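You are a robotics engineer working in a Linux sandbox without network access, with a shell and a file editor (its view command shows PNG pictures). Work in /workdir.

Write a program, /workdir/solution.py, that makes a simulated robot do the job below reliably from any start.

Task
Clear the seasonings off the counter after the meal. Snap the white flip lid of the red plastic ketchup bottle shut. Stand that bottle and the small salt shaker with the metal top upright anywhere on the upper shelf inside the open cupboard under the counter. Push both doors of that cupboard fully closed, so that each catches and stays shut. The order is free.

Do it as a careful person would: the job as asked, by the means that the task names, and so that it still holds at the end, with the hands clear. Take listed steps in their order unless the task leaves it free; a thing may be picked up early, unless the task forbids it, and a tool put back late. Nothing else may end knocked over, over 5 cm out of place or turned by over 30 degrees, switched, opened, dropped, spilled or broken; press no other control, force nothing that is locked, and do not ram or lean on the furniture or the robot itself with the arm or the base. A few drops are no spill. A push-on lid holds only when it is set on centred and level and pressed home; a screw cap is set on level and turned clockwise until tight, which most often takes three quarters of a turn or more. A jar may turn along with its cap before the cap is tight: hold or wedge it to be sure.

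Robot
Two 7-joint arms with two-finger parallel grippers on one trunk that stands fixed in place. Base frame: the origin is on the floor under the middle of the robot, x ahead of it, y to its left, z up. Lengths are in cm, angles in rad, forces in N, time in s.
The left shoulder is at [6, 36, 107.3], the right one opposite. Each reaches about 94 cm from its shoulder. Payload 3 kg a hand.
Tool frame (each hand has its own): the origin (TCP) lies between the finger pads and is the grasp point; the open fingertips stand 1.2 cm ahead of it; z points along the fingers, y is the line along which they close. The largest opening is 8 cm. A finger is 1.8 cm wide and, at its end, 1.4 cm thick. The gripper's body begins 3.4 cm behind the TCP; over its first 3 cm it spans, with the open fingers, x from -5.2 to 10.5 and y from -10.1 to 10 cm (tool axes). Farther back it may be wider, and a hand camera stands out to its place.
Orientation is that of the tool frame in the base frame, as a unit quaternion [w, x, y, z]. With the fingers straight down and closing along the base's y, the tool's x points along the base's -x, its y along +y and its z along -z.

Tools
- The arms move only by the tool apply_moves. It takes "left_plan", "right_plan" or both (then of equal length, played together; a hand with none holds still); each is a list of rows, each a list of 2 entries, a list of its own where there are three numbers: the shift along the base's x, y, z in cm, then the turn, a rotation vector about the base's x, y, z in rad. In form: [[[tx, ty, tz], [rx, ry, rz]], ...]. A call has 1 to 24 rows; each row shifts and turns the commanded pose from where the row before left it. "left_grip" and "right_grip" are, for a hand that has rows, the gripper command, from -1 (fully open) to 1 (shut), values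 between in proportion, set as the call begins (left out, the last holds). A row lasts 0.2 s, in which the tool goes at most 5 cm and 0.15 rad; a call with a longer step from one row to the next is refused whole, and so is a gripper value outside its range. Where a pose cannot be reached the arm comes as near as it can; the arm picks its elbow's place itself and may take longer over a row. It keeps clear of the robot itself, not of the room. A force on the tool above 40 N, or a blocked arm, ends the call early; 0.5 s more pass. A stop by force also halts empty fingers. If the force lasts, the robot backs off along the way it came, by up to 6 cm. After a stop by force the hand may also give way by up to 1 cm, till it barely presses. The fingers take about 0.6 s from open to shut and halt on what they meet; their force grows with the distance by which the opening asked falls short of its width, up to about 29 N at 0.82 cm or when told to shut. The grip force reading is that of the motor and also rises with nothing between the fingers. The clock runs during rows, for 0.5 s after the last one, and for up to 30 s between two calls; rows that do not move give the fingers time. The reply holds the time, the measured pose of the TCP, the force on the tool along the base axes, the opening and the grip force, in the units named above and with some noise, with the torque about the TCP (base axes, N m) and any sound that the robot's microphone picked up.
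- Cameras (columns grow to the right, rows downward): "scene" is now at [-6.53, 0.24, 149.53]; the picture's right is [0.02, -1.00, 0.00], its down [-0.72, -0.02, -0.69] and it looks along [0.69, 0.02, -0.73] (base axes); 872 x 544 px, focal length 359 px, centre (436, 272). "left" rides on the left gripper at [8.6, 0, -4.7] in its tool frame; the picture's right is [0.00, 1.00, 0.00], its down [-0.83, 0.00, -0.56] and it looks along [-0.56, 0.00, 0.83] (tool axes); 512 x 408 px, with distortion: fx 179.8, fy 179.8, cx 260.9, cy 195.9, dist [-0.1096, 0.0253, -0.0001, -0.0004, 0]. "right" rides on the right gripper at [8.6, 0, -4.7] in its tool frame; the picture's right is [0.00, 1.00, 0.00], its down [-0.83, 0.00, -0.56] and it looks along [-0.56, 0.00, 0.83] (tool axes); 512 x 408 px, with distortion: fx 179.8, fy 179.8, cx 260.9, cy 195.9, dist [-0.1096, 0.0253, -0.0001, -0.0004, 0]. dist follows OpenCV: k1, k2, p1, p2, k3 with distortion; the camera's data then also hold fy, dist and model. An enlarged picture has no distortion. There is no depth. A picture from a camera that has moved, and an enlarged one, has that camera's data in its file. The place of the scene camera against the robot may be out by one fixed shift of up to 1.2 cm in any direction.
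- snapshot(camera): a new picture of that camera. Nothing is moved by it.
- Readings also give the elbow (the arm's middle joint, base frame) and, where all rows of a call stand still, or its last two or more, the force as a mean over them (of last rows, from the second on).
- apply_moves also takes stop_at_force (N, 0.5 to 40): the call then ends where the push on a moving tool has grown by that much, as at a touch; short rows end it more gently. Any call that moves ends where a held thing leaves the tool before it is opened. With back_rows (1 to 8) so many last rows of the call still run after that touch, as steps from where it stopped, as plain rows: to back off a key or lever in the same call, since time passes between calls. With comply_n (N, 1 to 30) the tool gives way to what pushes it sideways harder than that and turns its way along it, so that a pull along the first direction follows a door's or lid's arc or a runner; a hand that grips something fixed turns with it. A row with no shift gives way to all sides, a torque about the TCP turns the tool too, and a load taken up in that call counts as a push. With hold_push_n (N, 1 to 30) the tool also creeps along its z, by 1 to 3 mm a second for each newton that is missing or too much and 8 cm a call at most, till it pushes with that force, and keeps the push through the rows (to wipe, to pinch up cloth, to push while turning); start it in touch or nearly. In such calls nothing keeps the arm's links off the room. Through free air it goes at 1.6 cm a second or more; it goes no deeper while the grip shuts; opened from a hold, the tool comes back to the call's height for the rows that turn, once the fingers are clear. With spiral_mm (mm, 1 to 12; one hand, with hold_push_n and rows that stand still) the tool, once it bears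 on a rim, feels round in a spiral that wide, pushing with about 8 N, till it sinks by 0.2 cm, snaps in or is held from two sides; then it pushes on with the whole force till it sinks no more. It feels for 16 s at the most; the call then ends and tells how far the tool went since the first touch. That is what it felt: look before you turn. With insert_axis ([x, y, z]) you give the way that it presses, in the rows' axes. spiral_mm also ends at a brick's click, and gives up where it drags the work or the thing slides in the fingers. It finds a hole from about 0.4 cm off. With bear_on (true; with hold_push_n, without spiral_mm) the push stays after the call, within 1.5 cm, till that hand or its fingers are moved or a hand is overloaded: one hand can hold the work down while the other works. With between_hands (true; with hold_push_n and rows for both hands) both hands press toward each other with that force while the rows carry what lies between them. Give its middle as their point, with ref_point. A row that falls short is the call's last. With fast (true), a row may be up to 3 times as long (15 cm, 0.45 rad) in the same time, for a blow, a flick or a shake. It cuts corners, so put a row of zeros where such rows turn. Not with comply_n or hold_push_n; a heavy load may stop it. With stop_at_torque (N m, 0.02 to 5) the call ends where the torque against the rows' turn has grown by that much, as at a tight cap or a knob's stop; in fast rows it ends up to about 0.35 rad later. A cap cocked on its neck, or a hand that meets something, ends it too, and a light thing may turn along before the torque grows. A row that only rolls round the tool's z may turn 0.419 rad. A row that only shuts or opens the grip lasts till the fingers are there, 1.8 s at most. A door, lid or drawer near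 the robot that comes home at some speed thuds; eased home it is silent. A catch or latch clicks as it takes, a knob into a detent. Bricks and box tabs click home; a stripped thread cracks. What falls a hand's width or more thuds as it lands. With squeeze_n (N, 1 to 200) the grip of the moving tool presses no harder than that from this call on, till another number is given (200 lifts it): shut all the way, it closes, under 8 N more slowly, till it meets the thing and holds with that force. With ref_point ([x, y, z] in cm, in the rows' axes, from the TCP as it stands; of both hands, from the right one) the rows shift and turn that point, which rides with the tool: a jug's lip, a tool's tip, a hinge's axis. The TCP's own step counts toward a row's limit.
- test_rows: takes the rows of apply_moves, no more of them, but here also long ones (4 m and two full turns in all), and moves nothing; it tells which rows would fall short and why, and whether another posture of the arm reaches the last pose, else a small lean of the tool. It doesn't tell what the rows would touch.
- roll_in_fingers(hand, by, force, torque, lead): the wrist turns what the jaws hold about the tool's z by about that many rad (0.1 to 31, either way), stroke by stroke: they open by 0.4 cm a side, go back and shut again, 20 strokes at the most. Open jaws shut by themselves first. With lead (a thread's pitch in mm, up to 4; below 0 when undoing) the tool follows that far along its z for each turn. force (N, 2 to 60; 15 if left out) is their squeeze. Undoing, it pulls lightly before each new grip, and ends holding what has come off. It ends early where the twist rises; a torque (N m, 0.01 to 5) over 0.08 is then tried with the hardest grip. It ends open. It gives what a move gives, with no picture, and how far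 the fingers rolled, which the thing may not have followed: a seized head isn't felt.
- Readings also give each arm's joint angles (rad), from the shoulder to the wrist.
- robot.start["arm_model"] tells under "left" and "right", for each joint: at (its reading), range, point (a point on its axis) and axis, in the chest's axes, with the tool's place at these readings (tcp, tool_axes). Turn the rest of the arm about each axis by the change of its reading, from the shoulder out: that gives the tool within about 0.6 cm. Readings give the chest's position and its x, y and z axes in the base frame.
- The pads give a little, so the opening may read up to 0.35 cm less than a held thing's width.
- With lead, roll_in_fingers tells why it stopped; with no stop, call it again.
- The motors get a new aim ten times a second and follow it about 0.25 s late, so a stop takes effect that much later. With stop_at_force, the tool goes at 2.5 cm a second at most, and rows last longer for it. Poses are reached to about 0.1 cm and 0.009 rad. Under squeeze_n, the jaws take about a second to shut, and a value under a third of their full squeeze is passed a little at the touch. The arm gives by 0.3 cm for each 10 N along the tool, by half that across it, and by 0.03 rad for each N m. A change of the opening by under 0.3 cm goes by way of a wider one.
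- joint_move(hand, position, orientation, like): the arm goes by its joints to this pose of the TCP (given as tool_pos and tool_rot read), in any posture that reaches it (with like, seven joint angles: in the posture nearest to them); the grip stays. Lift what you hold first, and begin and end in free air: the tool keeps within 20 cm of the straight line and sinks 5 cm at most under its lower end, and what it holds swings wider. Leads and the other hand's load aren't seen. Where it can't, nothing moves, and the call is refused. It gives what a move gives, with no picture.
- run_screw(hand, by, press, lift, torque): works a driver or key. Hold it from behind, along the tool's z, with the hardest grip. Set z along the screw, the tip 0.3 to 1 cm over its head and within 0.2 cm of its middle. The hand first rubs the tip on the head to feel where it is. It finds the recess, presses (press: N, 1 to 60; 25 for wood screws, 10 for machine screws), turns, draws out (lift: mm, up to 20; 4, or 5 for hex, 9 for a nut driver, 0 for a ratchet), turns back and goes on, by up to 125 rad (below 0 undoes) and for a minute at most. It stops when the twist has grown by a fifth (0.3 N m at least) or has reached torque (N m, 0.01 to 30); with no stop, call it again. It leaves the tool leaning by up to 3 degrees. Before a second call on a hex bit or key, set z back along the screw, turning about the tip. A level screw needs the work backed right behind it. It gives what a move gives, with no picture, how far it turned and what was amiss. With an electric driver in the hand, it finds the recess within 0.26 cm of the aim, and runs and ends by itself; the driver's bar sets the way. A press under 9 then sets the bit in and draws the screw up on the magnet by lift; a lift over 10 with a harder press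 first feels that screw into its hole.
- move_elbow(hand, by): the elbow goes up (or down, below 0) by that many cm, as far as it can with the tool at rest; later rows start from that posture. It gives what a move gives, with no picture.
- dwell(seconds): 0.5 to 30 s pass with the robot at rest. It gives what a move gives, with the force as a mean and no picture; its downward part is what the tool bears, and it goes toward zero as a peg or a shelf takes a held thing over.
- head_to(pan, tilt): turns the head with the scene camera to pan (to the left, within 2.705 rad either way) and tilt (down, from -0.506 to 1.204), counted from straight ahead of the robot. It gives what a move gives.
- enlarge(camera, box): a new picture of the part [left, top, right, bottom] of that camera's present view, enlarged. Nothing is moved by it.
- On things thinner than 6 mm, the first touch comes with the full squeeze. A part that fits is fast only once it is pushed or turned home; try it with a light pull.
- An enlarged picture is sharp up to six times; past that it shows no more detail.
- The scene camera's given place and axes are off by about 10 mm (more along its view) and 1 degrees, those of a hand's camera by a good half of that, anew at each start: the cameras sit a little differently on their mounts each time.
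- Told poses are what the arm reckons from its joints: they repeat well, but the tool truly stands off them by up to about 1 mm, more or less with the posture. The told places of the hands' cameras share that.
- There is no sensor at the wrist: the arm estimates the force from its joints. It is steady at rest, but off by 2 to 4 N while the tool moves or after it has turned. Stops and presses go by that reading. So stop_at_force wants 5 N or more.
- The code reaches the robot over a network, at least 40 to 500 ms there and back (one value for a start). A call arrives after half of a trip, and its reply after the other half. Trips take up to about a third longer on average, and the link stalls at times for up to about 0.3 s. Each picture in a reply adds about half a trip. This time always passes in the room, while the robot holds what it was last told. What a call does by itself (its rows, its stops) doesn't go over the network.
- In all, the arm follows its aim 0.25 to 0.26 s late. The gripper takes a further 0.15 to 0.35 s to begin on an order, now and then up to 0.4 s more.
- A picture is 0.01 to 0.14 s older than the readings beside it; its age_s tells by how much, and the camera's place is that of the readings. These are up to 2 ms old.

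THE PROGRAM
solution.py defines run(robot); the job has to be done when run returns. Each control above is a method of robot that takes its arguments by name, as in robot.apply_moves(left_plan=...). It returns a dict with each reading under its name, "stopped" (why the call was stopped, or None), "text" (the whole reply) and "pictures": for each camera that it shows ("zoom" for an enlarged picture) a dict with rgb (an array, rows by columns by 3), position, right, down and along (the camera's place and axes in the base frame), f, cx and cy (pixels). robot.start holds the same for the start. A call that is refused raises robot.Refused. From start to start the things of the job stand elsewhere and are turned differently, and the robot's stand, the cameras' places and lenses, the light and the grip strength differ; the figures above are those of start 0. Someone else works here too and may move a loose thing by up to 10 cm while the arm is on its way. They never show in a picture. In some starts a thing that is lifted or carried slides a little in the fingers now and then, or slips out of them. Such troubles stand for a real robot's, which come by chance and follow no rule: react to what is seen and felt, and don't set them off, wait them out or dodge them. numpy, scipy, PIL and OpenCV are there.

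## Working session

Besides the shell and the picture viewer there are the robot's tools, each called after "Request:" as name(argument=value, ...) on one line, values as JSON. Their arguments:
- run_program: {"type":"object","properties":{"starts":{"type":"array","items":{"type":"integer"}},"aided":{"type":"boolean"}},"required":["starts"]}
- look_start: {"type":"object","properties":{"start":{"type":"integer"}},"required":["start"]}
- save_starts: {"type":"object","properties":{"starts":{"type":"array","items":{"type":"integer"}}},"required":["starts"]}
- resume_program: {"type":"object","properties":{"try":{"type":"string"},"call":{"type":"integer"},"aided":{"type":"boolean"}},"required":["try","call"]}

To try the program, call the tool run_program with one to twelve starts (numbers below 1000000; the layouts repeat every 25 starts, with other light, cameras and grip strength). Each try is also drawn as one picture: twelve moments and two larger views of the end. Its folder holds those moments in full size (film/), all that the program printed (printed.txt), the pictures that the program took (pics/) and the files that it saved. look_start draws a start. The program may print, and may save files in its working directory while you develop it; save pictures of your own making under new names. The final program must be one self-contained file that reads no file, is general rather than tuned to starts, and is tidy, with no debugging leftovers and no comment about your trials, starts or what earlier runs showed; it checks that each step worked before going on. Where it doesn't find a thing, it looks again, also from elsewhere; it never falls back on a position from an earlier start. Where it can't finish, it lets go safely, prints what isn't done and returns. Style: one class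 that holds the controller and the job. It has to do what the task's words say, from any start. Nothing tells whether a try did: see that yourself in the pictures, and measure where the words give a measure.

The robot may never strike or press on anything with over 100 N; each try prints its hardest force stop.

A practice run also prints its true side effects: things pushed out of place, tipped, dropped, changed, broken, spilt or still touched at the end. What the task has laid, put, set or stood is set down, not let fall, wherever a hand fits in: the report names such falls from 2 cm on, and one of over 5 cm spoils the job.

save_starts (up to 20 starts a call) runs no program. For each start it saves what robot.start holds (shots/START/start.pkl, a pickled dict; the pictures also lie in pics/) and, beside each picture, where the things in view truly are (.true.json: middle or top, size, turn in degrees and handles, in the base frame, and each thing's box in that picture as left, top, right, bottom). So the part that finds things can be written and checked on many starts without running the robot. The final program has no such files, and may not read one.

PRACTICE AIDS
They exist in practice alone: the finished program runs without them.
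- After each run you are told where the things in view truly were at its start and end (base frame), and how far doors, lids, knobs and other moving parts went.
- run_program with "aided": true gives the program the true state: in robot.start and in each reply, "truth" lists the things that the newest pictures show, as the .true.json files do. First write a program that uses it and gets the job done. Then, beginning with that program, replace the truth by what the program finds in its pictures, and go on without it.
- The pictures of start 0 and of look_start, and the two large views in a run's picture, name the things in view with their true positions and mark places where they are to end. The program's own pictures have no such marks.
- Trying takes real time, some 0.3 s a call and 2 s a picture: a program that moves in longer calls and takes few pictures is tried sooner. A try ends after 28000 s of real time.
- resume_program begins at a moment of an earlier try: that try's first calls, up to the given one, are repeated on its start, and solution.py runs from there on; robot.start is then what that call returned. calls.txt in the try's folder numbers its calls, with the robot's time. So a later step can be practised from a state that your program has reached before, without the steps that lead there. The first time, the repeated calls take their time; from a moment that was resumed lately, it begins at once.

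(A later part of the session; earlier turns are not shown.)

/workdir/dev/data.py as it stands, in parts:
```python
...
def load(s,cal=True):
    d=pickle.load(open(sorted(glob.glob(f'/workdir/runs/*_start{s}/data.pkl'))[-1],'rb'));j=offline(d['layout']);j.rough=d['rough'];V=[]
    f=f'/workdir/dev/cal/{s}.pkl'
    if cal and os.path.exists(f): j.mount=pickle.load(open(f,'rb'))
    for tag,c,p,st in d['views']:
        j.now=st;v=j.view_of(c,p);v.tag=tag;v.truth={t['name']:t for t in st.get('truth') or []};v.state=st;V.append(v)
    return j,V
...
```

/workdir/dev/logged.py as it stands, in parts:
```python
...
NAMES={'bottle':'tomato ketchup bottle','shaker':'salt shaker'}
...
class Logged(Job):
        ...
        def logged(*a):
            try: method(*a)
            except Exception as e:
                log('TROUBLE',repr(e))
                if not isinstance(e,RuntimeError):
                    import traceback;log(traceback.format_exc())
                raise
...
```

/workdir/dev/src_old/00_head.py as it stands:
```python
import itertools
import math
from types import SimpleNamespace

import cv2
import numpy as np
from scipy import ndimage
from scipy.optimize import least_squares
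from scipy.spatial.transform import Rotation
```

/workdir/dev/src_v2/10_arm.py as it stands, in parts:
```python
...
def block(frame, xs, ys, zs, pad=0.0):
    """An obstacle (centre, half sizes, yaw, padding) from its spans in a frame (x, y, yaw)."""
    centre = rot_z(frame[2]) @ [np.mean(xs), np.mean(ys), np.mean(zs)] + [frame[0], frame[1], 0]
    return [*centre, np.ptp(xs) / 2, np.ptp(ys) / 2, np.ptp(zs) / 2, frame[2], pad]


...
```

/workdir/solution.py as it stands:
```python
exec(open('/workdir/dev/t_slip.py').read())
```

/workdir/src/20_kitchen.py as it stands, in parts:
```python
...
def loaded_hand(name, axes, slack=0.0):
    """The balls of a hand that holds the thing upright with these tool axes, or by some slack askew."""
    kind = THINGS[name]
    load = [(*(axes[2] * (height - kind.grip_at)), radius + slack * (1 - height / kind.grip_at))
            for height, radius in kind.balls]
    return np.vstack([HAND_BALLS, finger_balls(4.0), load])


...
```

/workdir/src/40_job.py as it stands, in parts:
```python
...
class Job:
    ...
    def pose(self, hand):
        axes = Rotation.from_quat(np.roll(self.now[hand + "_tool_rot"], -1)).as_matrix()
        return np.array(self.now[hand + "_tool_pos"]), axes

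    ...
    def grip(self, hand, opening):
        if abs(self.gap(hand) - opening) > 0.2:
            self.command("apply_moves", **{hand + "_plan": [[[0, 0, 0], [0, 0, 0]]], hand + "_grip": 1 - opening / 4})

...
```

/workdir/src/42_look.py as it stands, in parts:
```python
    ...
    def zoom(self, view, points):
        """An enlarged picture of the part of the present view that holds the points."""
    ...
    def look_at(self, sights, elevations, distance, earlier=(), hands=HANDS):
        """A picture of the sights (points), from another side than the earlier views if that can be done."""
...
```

```bash
cd /workdir && grep -n "26[4-9]\.[0-9] s" runs/023_start221/calls.txt; cat > dev/probe.py <<'E'
exec(open('/workdir/dev/logged.py').read())
def run(robot):
    j=Logged(robot);h='left';ims=[]
    D=pickle.load(open('/workdir/runs/023_start221/views.pkl','rb'));j.kitchen=D['kitchen'];j.mount=D['mount'];j.door={'left door':.35,'right door':1.57}
    j.clutter={COUNTER:block(j.kitchen,(-3,50),(-90,90),(91,96))}
    p,a=j.pose(h);print(p,a,j.gap(h))
    j.load[h]=SimpleNamespace(name='bottle',balls=loaded_hand('bottle',a),up=a[2],yaw=0,lid_open=False)
    sights=p-np.outer([3,9,16],UP);v=None;views=[SimpleNamespace(pos=p-40*a[:,2]*s,axes=np.eye(3),camera='x') for s in (1,-1)]
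    v=j.look_at(sights,(0.05,.3),35,views)
    def tell(tag):
        z=j.zoom(v,(sights[:,None]+9*CORNERS).reshape(-1,3));ims.append(z.rgb)
        r=robot.snapshot(camera='right');t={t['name']:t for t in r['truth']}.get(NAMES['bottle'],{});print(tag,j.gap(h),j.now[h+'_force'],j.now[h+'_moment'],{k:t.get(k) for k in ('centre','tilt','yaw')})
    tell('held')
    j.grip(h,j.gap(h)+.7);tell('open')
    j.grip(h,8);tell('wide')
    cv2.imwrite('m.png',np.hstack(ims)[...,::-1])
E
echo "exec(open('/workdir/dev/probe.py').read())" > solution.py
```

```text
145:145 264.5 s apply_moves
146:146 265.4 s apply_moves
147:147 266.4 s apply_moves
148:148 267.7 s apply_moves
149:149 269.4 s apply_moves
```

Request:
resume_program(try="runs/023_start221", call=147, aided=true)

```text
start 221: the program ran to its end; ended at 276 s after 11 calls; force stops 0; side effects: ketchup tipped; ketchup was dropped, not set down; tomato ketchup bottle was let fall 8 cm into its place; picture: runs/024_start221/film.png
truly, at the start (base frame, cm): tomato ketchup bottle flip lid middle [75.1, 18.3, 113.0], turned to 100.0 degrees (shut 0.0, open 150.0); tomato ketchup bottle middle [75.0, 15.6, 101.2], turned -3.0 degrees; salt shaker middle [66.3, 7.5, 95.8], turned 109.0 degrees; left cupboard door middle [59.3, 55.5, 51.3], turned to 20.0 degrees (shut 0.0, open 108.0); right cupboard door middle [43.5, -13.0, 51.3], turned to 90.0 degrees (shut 0.0, open 108.0)
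truly, at the end (base frame, cm): tomato ketchup bottle flip lid middle [66.4, 8.6, 94.0], turned to 0.0 degrees (shut 0.0, open 150.0); tomato ketchup bottle middle [65.4, -1.7, 94.0], turned -5.0 degrees; salt shaker middle [74.2, 17.4, 56.7], turned 128.0 degrees; left cupboard door middle [59.3, 55.5, 51.3], turned to 20.0 degrees (shut 0.0, open 108.0); right cupboard door middle [43.5, -13.0, 51.3], turned to 90.0 degrees (shut 0.0, open 108.0); raw chicken nugget middle [95.0, -7.0, 93.3], turned -89.0 degrees; spring roll middle [92.3, -28.5, 93.8], turned -87.0 degrees; spring roll middle [94.5, -40.2, 93.7], turned 94.0 degrees; raw chicken nugget middle [99.2, -10.4, 93.3], turned -93.0 degrees; raw chicken nugget middle [99.2, -3.6, 93.3], turned 94.0 degrees; spring roll middle [96.9, -28.5, 93.7], turned 88.0 degrees; dinner plate middle [101.5, -7.0, 92.6], turned -90.0 degrees; spring roll middle [99.2, -40.2, 93.7], turned -87.0 degrees; raw chicken nugget middle [104.1, -10.5, 93.2], turned 87.0 degrees; raw chicken nugget middle [104.0, -3.6, 93.3], turned -87.0 degrees; top drawer middle [87.0, -44.2, 78.4], slid to 0.0 (shut 0.0, open 47.5)
truly, parts that move: tomato ketchup bottle flip lid turns from 0 (shut) to 150 (open) degrees: 100 at the start, -0 to 100 on the way, 0 at the end; left cupboard door turns from 0 (shut) to 108 (open) degrees: 20 at the start, 20 to 20 on the way, 20 at the end; right cupboard door turns from 0 (shut) to 108 (open) degrees: 90 at the start, 90 to 90 on the way, 90 at the end; top drawer slides from 0 (shut) to 475 (open) mm: 0 at the start, 0 to 0 on the way, 0 at the end
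[ 66.32  -7.33 112.08] [[-0.06  0.18  0.98]
 [ 0.01  0.98 -0.18]
 [-1.   -0.   -0.06]] 3.9
held 3.9 [-1.2, 0.8, -1.6] [0.04, 0.08, 0.09] {'centre': [66.3, -7.4, 103.2], 'tilt': 0, 'yaw': -26.0}
open 4.6 [-0.9, 0.8, 0.1] [0.0, 0.0, -0.03] {'centre': [65.4, -1.8, 94.6], 'tilt': 87, 'yaw': -6.0}
wide 8.0 [-0.7, 1.1, 0.5] [0.02, 0.11, -0.04] {'centre': [65.4, -1.7, 94.0], 'tilt': 90, 'yaw': -5.0}
```

```bash
cd /workdir && ls && wc -l src/*.py && cat solution.py | head -20 && ls runs | tail -10
```

```text
dev
pics
runs
shots
solution.py
src
start0
    12 src/00_head.py
   389 src/10_arm.py
   137 src/20_kitchen.py
   286 src/30_vision.py
   189 src/34_things.py
    44 src/36_clutter.py
   158 src/40_job.py
   159 src/42_look.py
   409 src/44_work.py
   131 src/48_run.py
  1914 total
exec(open('/workdir/dev/probe.py').read())
022_start212
022_start214
022_start217
022_start218
022_start219
023_start211
023_start216
023_start220
023_start221
024_start221
```

View /workdir/runs/024_start221/m.png

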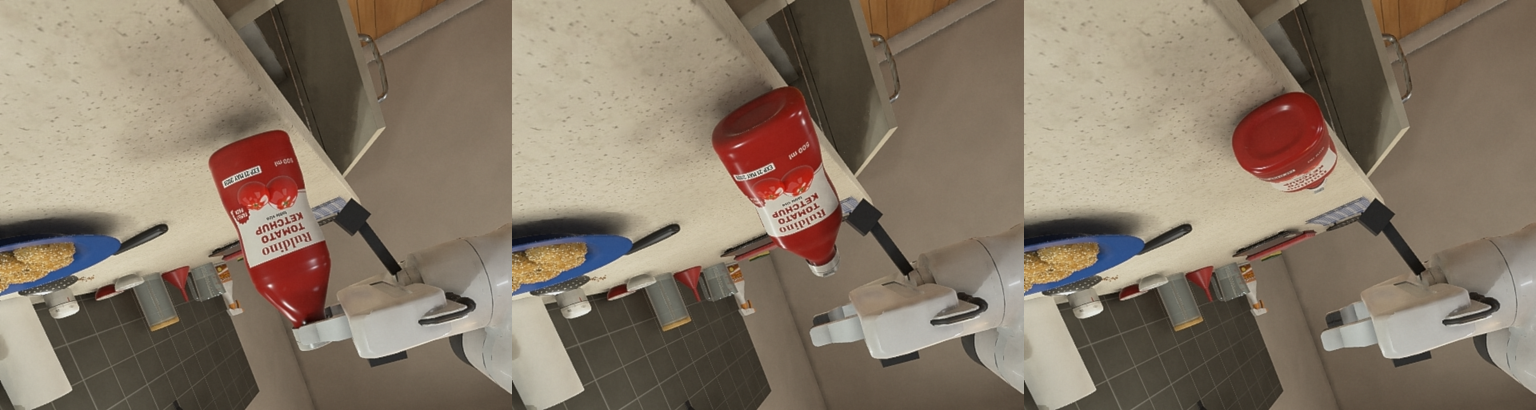

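```bash
cd /workdir && cat src/00_head.py src/10_arm.py
```

```text
import itertools
import math
from collections import Counter
from contextlib import contextmanager, suppress
from types import SimpleNamespace

import cv2
import numpy as np
from scipy import ndimage
from scipy.optimize import least_squares
from scipy.spatial.transform import Rotation

# ------------------------------------------------------------------ the robot
HANDS = ("left", "right")
OTHER = {"left": "right", "right": "left"}
SHOULDER = {"left": np.array([6.0, 36.0, 107.3]), "right": np.array([6.0, -36.0, 107.3])}
MIRROR = {"left": np.array([-1.0, 1, -1, 1, -1, 1, -1]), "right": np.ones(7)}
LOW = np.array([-2.862, -1.727, -2.862, 0.105, -2.862, -0.575, -3.647])
HIGH = np.array([2.862, 1.727, 2.862, 3.036, 2.862, 3.124, 2.076])
LINKS = np.array([[0, 0, 0], [0, 0, 0], [0, 0, 31.6], [8.25, 0, 0], [-8.25, 0, 38.4], [0, 0, 0],
                  [-8.8, 0, 10.7], [0, 0, 10.0]])
STRAIGHT = math.atan2(8.25, 31.6) + math.atan2(8.25, 38.4)      # elbow angle of the stretched arm
LIMIT_GAP, ELBOW_GAP = 0.08, 0.16                               # kept from the stops and from STRAIGHT
CAMERA_AT = np.array([8.6, 0.0, -4.7])
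CAMERA_AXES = np.array([[0, 1, 0], [-0.828, 0, -0.5607], [-0.5607, 0, 0.828]]).T
PADS = np.array([[-5.08, 4.84, 10.16], [5.08, 4.84, 10.16]])           # the open fingers' pads in the camera's axes
UP = np.array([0.0, 0.0, 1.0])
CORNERS = np.array(list(itertools.product((-1, 1), repeat=3))) / 1.3
SWING = np.array([75, 75, 45, 55, 25, 28, 11.0])                # cm that the hand may go per rad of each joint
FAR = 8.0                                                       # distances beyond this are all the same
ROOMY, TIGHT = 4.0, 1.0                                         # clearance that is ample, and the least allowed

# Balls that cover the right arm (the left is its mirror image): link, x, y, z, radius.
ARM_BALLS = np.array([
    (0, 0, -3, 0, 6.6), (0, 0, -7.5, 0, 5.8), (0, 0, -1, -9, 6.2), (0, 0, 0, -16, 6.5), (0, 0, 0, -26, 9),
    (1, 0, 3, 0, 6.6), (1, 0, 7.5, 0, 5.8), (1, 0, 3, 7, 6.2), (1, 0, 0.5, 13, 6), (1, 0, 0, 19, 6),
    (2, 1, 0.5, -8, 6), (2, 4.5, 2.5, -3.5, 6), (2, 8.25, 3, 0, 5.9), (2, 8.25, 6, 0, 5.4),
    (3, 0, -3, 0, 5.9), (3, 0, -6, 0, 5.4), (3, -4.5, -2.5, 4.5, 6), (3, -8.25, 0, 10, 6),
    (4, 0, 0, -23.5, 5.9), (4, 0, 2, -19, 5.2), (4, 0, 5.5, -15, 4.2), (4, 0, 7.7, -10.5, 3.8),
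    (4, 0, 8.3, -5.5, 4.2), (4, 0, 8, 0, 5.1), (4, 0, 3.5, 0, 5.1),
    (5, 0, -0.5, 0, 5.1), (5, -4.4, 0, -1, 5), (5, -8.8, 0, -3.8, 4.9), (5, -8.8, 0, 1.5, 4.8),
    (6, 0, 0, -3.9, 5)])
TRUNK_END, FOREARM, WRIST = 10, 18, 23                          # where these parts begin in ARM_BALLS
# Balls that cover the gripper's body and camera, in the tool frame: x, y, z, radius.
HAND_BALLS = np.array([(0, y, z, 2.2) for y in (-8.1, -4.9, -1.6, 1.6, 4.9, 8.1) for z in (-5.4, -8.6)]
                      + [(-4, 0, -5.4, 1.9), (-4, 0, -7.3, 1.9), (9.1, 0, -6.5, 2), (5.5, 0, -7.9, 1.3),
                         (0, 7.2, -12.3, 2.5), (0, -7.2, -12.3, 2.5)])


def finger_balls(gap):
    return np.array([(0, side * (gap / 2 + y), z, r) for side in (-1, 1)
                     for y, z, r in ((0.7, 0.25, 1.0), (1.4, -2.0, 1.25))])


def finger_outline(gap):
    """Balls that cover all that the hand's camera sees of the fingers."""
    return np.array([(0, side * (gap / 2 + y), z, r) for side in (-1, 1)
                     for y, z, r in ((0.6, 0.4, 1.45), (0.9, -0.7, 1.5), (1.5, -1.8, 1.55), (1.3, -2.9, 1.7))])


def turn(angle, i, j):
    """Rotation matrices that turn axis i toward axis j."""
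    angle = np.asarray(angle, float)
    m = np.zeros(angle.shape + (3, 3))
    m[..., 3 - i - j, 3 - i - j] = 1
    m[..., i, i] = m[..., j, j] = np.cos(angle)
    m[..., j, i] = np.sin(angle)
    m[..., i, j] = -m[..., j, i]
    return m


def rot_y(angle):
    return turn(angle, 2, 0)


def rot_z(angle):
    return turn(angle, 0, 1)


def unit(v):
    return v / np.linalg.norm(v, axis=-1, keepdims=True)


def wrap(angle):
    return (angle + np.pi) % (2 * np.pi) - np.pi


def heading(angle):
    return np.stack([np.cos(angle), np.sin(angle), np.zeros_like(angle)], -1)


def bearing(v):
    return np.arctan2(v[..., 1], v[..., 0])


def grid(*axes):
    """All combinations of the given values, one flat array for each."""
    return [a.ravel() for a in np.meshgrid(*axes, indexing="ij")]


def tool_axes(azimuth, pitch, roll):
    """Fingers toward azimuth and down by pitch; roll 0 has the camera below, pi above."""
    return rot_z(azimuth) @ rot_y(np.pi / 2 + pitch) @ rot_z(roll)


def link_frames(hand, q):
    """Origins and axes of the seven links and the tool, for rows of joint angles."""
    q = np.atleast_2d(q) * MIRROR[hand]
    origin, axes = np.tile(SHOULDER[hand], (len(q), 1)), np.tile(np.eye(3), (len(q), 1, 1))
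    origins, frames = [], []
    for j, link in enumerate(LINKS):
        origin = origin + axes @ link
        if j < 7:
            axes = axes @ (rot_y(q[:, j]) if j % 2 else rot_z(q[:, j]))
        origins.append(origin)
        frames.append(axes)
    return np.stack(origins, 1), np.stack(frames, 1)


def tool_poses(hand, q):
    origins, frames = link_frames(hand, q)
    return origins[:, 7], frames[:, 7]


def within_limits(q):
    inside = np.all((q >= LOW + LIMIT_GAP) & (q <= HIGH - LIMIT_GAP), -1)
    return inside & (q[..., 3] >= STRAIGHT + ELBOW_GAP)


def postures(hand, pos, axes, samples=32):
    """Joint angles that reach the tool poses, and the index of the pose that each one reaches."""
    pose = np.repeat(np.arange(len(pos)), samples)
    q7 = np.tile(np.linspace(LOW[6] + 0.15, HIGH[6] - 0.15, samples), len(pos)) * MIRROR[hand][6]
    link6 = axes[pose] @ rot_z(-q7)
    back = SHOULDER[hand] - (pos[pose] - 20.7 * link6[:, :, 2] + 8.8 * link6[:, :, 0])
    upper, lower = np.linalg.norm(LINKS[2] + LINKS[3]), np.linalg.norm(LINKS[4])
    bend = ((back ** 2).sum(1) - upper ** 2 - lower ** 2) / (2 * upper * lower)
    near = np.abs(bend) < 1
    pose, q7, link6, back = pose[near], q7[near], link6[near], back[near]
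    q4 = np.arccos(bend[near]) + STRAIGHT
    in4 = -LINKS[4] - rot_y(-q4) @ (LINKS[2] + LINKS[3])
    in6 = np.einsum("nji,nj->ni", link6, back)
    sine = -in6[:, 1] / in4[:, 0]
    first = np.arcsin(np.clip(sine, -1, 1))
    middle, found, reached = (LOW + HIGH) / 2, [], []
    for q5 in (first, np.pi - first):
        q6 = np.arctan2(in4[:, 0] * np.cos(q5), in4[:, 2]) - np.arctan2(in6[:, 0], in6[:, 2])
        link3 = link6 @ rot_y(-q6) @ rot_z(-q5) @ rot_y(-q4)
        for s in (1, -1):
            q1 = np.arctan2(s * link3[:, 1, 2], s * link3[:, 0, 2])
            q2 = s * np.arccos(np.clip(link3[:, 2, 2], -1, 1))
            q3 = np.arctan2(s * link3[:, 2, 1], -s * link3[:, 2, 0])
            q = wrap(np.stack([q1, q2, q3, q4, q5, q6, q7], 1) * MIRROR[hand] - middle) + middle
            good = (np.abs(sine) < 1) & within_limits(q) & (np.abs(q[:, 2]) < 2.2)
            found.append(q[good])
            reached.append(pose[good])
    return np.vstack(found), np.concatenate(reached)


def jacobian(hand, origins, frames):
    axis = np.stack([frames[:, j, :, 1 if j % 2 else 2] for j in range(7)], 1) * MIRROR[hand][:, None]
    return np.concatenate([np.cross(axis, origins[:, 7:] - origins[:, :7]), axis], 2).transpose(0, 2, 1)


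def converge(hand, q, pos, axes):
    """The joint angles nearest to the rows of q that reach the poses, and which of them do."""
    weight = np.array([1, 1, 1, 30, 30, 30.0])
    for _ in range(6):
        origins, frames = link_frames(hand, q)
        twist = Rotation.from_matrix(axes @ frames[:, 7].transpose(0, 2, 1)).as_rotvec()
        error = np.hstack([pos - origins[:, 7], twist]) * weight
        if np.abs(error).max() < 0.01:
            break
        jac = jacobian(hand, origins, frames) * weight[:, None]
        step = jac.transpose(0, 2, 1) @ np.linalg.solve(jac @ jac.transpose(0, 2, 1) + 0.05 * np.eye(6),
                                                        error[..., None])
        q = q + np.clip(step[..., 0], -0.25, 0.25)
    return q, (np.abs(error).max(1) < 0.1) & within_limits(q)


def upright(hand, q, up):
    """The posture near q in which the tool-frame direction up points upward."""
    for _ in range(8):
        origins, frames = link_frames(hand, q)
        now = frames[0, 7] @ up
        if now[2] > 0.9999:
            break
        jac = np.cross(jacobian(hand, origins, frames)[0, 3:].T, now).T
        q = q + np.clip(jac.T @ np.linalg.solve(jac @ jac.T + 1e-3 * np.eye(3), UP - now), -0.4, 0.4)
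    return q


def arm_balls(hand, q, tool_balls):
    """Centres (postures by balls by 3) and radii of the balls of the arm and of those on its tool."""
    origins, frames = link_frames(hand, q)
    link = ARM_BALLS[:, 0].astype(int)
    local = ARM_BALLS[:, 1:4] * [1, MIRROR[hand][0], 1]
    arm = origins[:, link] + np.einsum("nbij,bj->nbi", frames[:, link], local)
    tool = origins[:, 7:] + tool_balls[:, :3] @ frames[:, 7].transpose(0, 2, 1)
    return np.concatenate([arm, tool], 1).astype(np.float32), np.r_[ARM_BALLS[:, 4], tool_balls[:, 3]]


def block(frame, xs, ys, zs, pad=0.0):
    """An obstacle (centre, half sizes, yaw, padding) from its spans in a frame (x, y, yaw)."""
    centre = rot_z(frame[2]) @ [np.mean(xs), np.mean(ys), np.mean(zs)] + [frame[0], frame[1], 0]
    return [*centre, np.ptp(xs) / 2, np.ptp(ys) / 2, np.ptp(zs) / 2, frame[2], pad]


OWN_BLOCKS = [block((0, 0, 0), *spans) for spans in (
    ((-20, 16.9), (-49, 49), (70, 74)), ((-8, 8), (-8, 8), (0, 70)),
    ((-18, -12), (-3, 3), (74, 145)), ((-22, -3), (-9, 9), (142, 162)))]
ARM_BASE = {hand: block((*SHOULDER[hand][:2], 0), (-2, 0), (0, 0), (74, 112), 13.5) for hand in HANDS}


def distance_to(blocks, centres, radii):
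    """The least distance, FAR at most, between the blocks and each row of balls.

    A block may also be a function that gives the distances of points."""
    least, radii = np.full(len(centres), FAR, np.float32), np.asarray(radii, np.float32)
    for distances in filter(callable, blocks):
        least = np.minimum(least, (distances(centres) - radii).min(1))
    blocks = np.array([b for b in blocks if not callable(b)], np.float32).reshape(-1, 8)

    def gaps(b, points):
        x, y = points[..., 0] - b[..., 0], points[..., 1] - b[..., 1]
        cos, sin = np.cos(b[..., 6]), np.sin(b[..., 6])
        u, v = np.abs(cos * x + sin * y) - b[..., 3], np.abs(cos * y - sin * x) - b[..., 4]
        w = np.abs(points[..., 2] - b[..., 2]) - b[..., 5]
        outside = np.sqrt(np.maximum(u, 0) ** 2 + np.maximum(v, 0) ** 2 + np.maximum(w, 0) ** 2)
        return outside + np.minimum(np.maximum(np.maximum(u, v), w), 0) - b[..., 7]

    for start in range(0, len(centres), 256):
        part = centres[start:start + 256]
        middle = (part.max(0) + part.min(0)) / 2
        spread = np.linalg.norm(part - middle, axis=2).max(0) + radii
        near, ball = np.nonzero(gaps(blocks[:, None], middle) - spread < FAR)
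        if len(near):
            some = least[start:start + 256]
            np.minimum(some, (gaps(blocks[near], part[:, ball]) - radii[ball]).min(1), out=some)
    return least


def self_distance(centres, radii):
    """The least distance of the wrist and tool from the same arm's lower links and forearm."""
    def between(a, b):
        apart = np.linalg.norm(centres[:, a, None] - centres[:, None, b], axis=3)
        return (apart - radii[a, None] - radii[None, b]).min((1, 2))

    tool = slice(len(ARM_BALLS), None)
    return np.minimum(between(slice(WRIST, None), slice(0, TRUNK_END)), between(tool, slice(FOREARM, WRIST)) + 2)


def clearance(hand, q, blocks, tool_balls):
    """How far the arm stays from the blocks, from itself and from the other arm's base in each posture."""
    q, blocks = np.atleast_2d(q), [*blocks, ARM_BASE[OTHER[hand]]]
    result = np.zeros(len(q))
    for start in range(0, len(q), 1024):
        centres, radii = arm_balls(hand, q[start:start + 1024], tool_balls)
        result[start:start + 1024] = np.minimum(distance_to(blocks, centres[:, 5:], radii[5:]),
                                                self_distance(centres, radii))
    return result


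def tool_clearance(pos, axes, blocks, tool_balls):
    """How far the balls on the tool stay from the blocks in each pose."""
    centres = pos[:, None] + tool_balls[:, :3] @ axes.transpose(0, 2, 1)
    return distance_to(blocks, centres.astype(np.float32), tool_balls[:, 3])


def find_route(hand, start, goal, blocks, tool_balls, rng, up=None, margin=3.5, effort=700):
    """Postures from start to goal between which the joints may run straight (RRT-Connect), or None.

    With up, that tool-frame direction is kept pointing upward."""
    ends = np.array([start, goal])
    at_ends = clearance(hand, ends, blocks, tool_balls) - 0.2

    def passable(a, b):
        q = np.linspace(a, b, int(np.abs(b - a) @ SWING / 2.5) + 2)
        away = np.linalg.norm(q[:, None] - ends, axis=2)
        needed = np.minimum(margin, (at_ends + 6 * np.maximum(away - 0.15, 0)).min(1))
        if up is not None:
            lean = np.arccos(np.clip(tool_poses(hand, q)[1][:, 2] @ up, -1, 1))
            if lean.max() > 0.12 + lean[[0, -1]].max():
                return False
        return bool(np.all(clearance(hand, q, blocks, tool_balls) >= needed))

    def grow(tree, target):
        nodes, parents = tree
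        i = int(np.argmin(((np.array(nodes) - target) ** 2).sum(1)))
        for _ in range(12):
            left = np.linalg.norm(target - nodes[i])
            q = target if left < 0.4 else nodes[i] + (target - nodes[i]) * 0.4 / left
            if up is not None and left >= 0.4:
                q = upright(hand, q, up)
            if np.linalg.norm(target - q) > left - 0.05 and q is not target:
                break
            if not (q is target or within_limits(q)) or not passable(nodes[i], q):
                break
            nodes.append(q)
            parents.append(i)
            i = len(nodes) - 1
            if q is target:
                return i, True
        return i, False

    def trace(tree, i):
        return [] if i < 0 else trace(tree, tree[1][i]) + [tree[0][i]]

    if passable(start, goal):
        return [start, goal]
    trees = ([start], [-1]), ([goal], [-1])
    for n in range(effort):
        mine, other = trees[n % 2], trees[1 - n % 2]
        centre = mine[0][rng.integers(len(mine[0]))] if n % 4 < 2 else start + rng.random() * (goal - start)
        target = np.clip(centre + rng.normal(0, 0.25 + 0.6 * rng.random(), 7), LOW + 0.15, HIGH - 0.15)
        i, _ = grow(mine, target if up is None else np.clip(upright(hand, target, up), LOW + 0.15, HIGH - 0.15))
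        j, met = grow(other, mine[0][i])
        if met:
            route = trace(mine, i) + trace(other, j)[-2::-1]
            route = route[::-1] if n % 2 else route
            break
    else:
        return None
    for _ in range(40):                                         # cut corners
        i, j = np.sort(rng.integers(len(route) - 1, size=2))
        a, b = (route[k] + rng.random() * (route[k + 1] - route[k]) for k in (i, j))
        if i < j and passable(a, b):
            route = route[:i + 1] + [a, b] + route[j + 1:]
    kept = [0]
    while kept[-1] < len(route) - 1:
        i = kept[-1]
        kept.append(next(j for j in range(len(route) - 1, i, -1) if j == i + 1 or passable(route[i], route[j])))
    return [route[i] for i in kept]


def strain(q):
    """How near the postures are to a joint's stop or to the stretched arm, from 0 (far) to 1."""
    spare = np.minimum(np.minimum(q - LOW, HIGH - q).min(-1) / 0.4, (q[..., 3] - STRAIGHT) / 0.5)
    return 1 - np.minimum(spare, 1)


def strokes(hand, plan, least, keep=400, start=None):
    """Ways to lead the tool through the poses of a plan's candidates, best first; with start, from that posture.

    The plan holds pos and axes (candidates by steps), the blocks and the tool's balls for each step (scenes),
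    the step that is hardest to reach (key) and a bonus for each candidate."""
    pos, scenes, key = plan.pos, plan.scenes, plan.key
    axes = np.broadcast_to(plan.axes, pos.shape + (3,))
    index = np.flatnonzero((np.linalg.norm(pos - SHOULDER[hand], axis=2).max(1) < 94.5) & (plan.bonus > -FAR))
    room = np.full(len(pos), ROOMY)
    for step, scene in enumerate(scenes):
        room[index] = np.minimum(room[index], tool_clearance(pos[index, step], axes[index, step], *scene))
        index = index[room[index] > least]
    if start is None:
        q, reached = postures(hand, pos[index, key], axes[index, key], 20)
        index = index[reached]
    else:
        q = np.tile(start, (len(index), 1))
    room = np.minimum(room[index], clearance(hand, q, *scenes[key]))
    order = np.argsort(-(room - strain(q) + plan.bonus[index]))
    order = order[room[order] > least]
    seen, rank = {}, np.zeros(len(order))
    for n, i in enumerate(index[order]):
        rank[n] = seen[i] = seen.get(i, -1) + 1
    order = order[np.argsort(np.arange(len(order)) * (1 + rank), kind="stable")[:keep]]
    index, room, way = index[order], room[order], np.repeat(q[order, None], len(scenes), 1)
    for step in [*range(key + 1, len(scenes)), *range(key - 1, -1, -1)]:
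        if len(index):
            before = way[:, step + (1 if step < key else -1)]
            q, good = converge(hand, before, pos[index, step], axes[index, step])
            way[:, step], room = q, np.minimum(room, clearance(hand, q, *scenes[step]))
            good &= (np.abs(q - before).max(1) < 0.7) & (room > least)
            index, room, way = index[good], room[good], way[good]
    merit = room - strain(way).max(1) + plan.bonus[index]
    order = np.argsort(-merit)
    index = index[order]
    return SimpleNamespace(index=index, pos=pos[index], axes=axes[index], q=way[order], room=room[order],
                           merit=merit[order])


def search(hand, make_plan, low, high, rng, count=2500):
    """The best strokes among the plans made from random choices between low and high, refined round the best."""
    choices, kept = rng.uniform(low, high, (count, len(low))), []
    for least, spread in ((-2.0, 0.07), (-0.5, 0.03), (TIGHT, 0.0)):
        ways = strokes(hand, make_plan(*choices.T), least)
        ways.choice = choices[ways.index]
        kept.append(picked(ways, ways.room > TIGHT))
        if not len(ways.q) or np.sum(kept[-1].merit > ROOMY - 0.7) > 40:
            break
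        choices = ways.choice[rng.integers(min(len(ways.q), 50), size=count // 4)]
        choices = np.clip(choices + spread * np.subtract(high, low) * rng.normal(size=choices.shape), low, high)
    return joined(kept)


def joined(parts):
    ways = SimpleNamespace(**{key: np.concatenate([getattr(part, key) for part in parts]) for key in vars(parts[0])})
    return picked(ways, np.argsort(-ways.merit))


def picked(ways, which):
    return SimpleNamespace(**{key: values[which] for key, values in vars(ways).items()})
```

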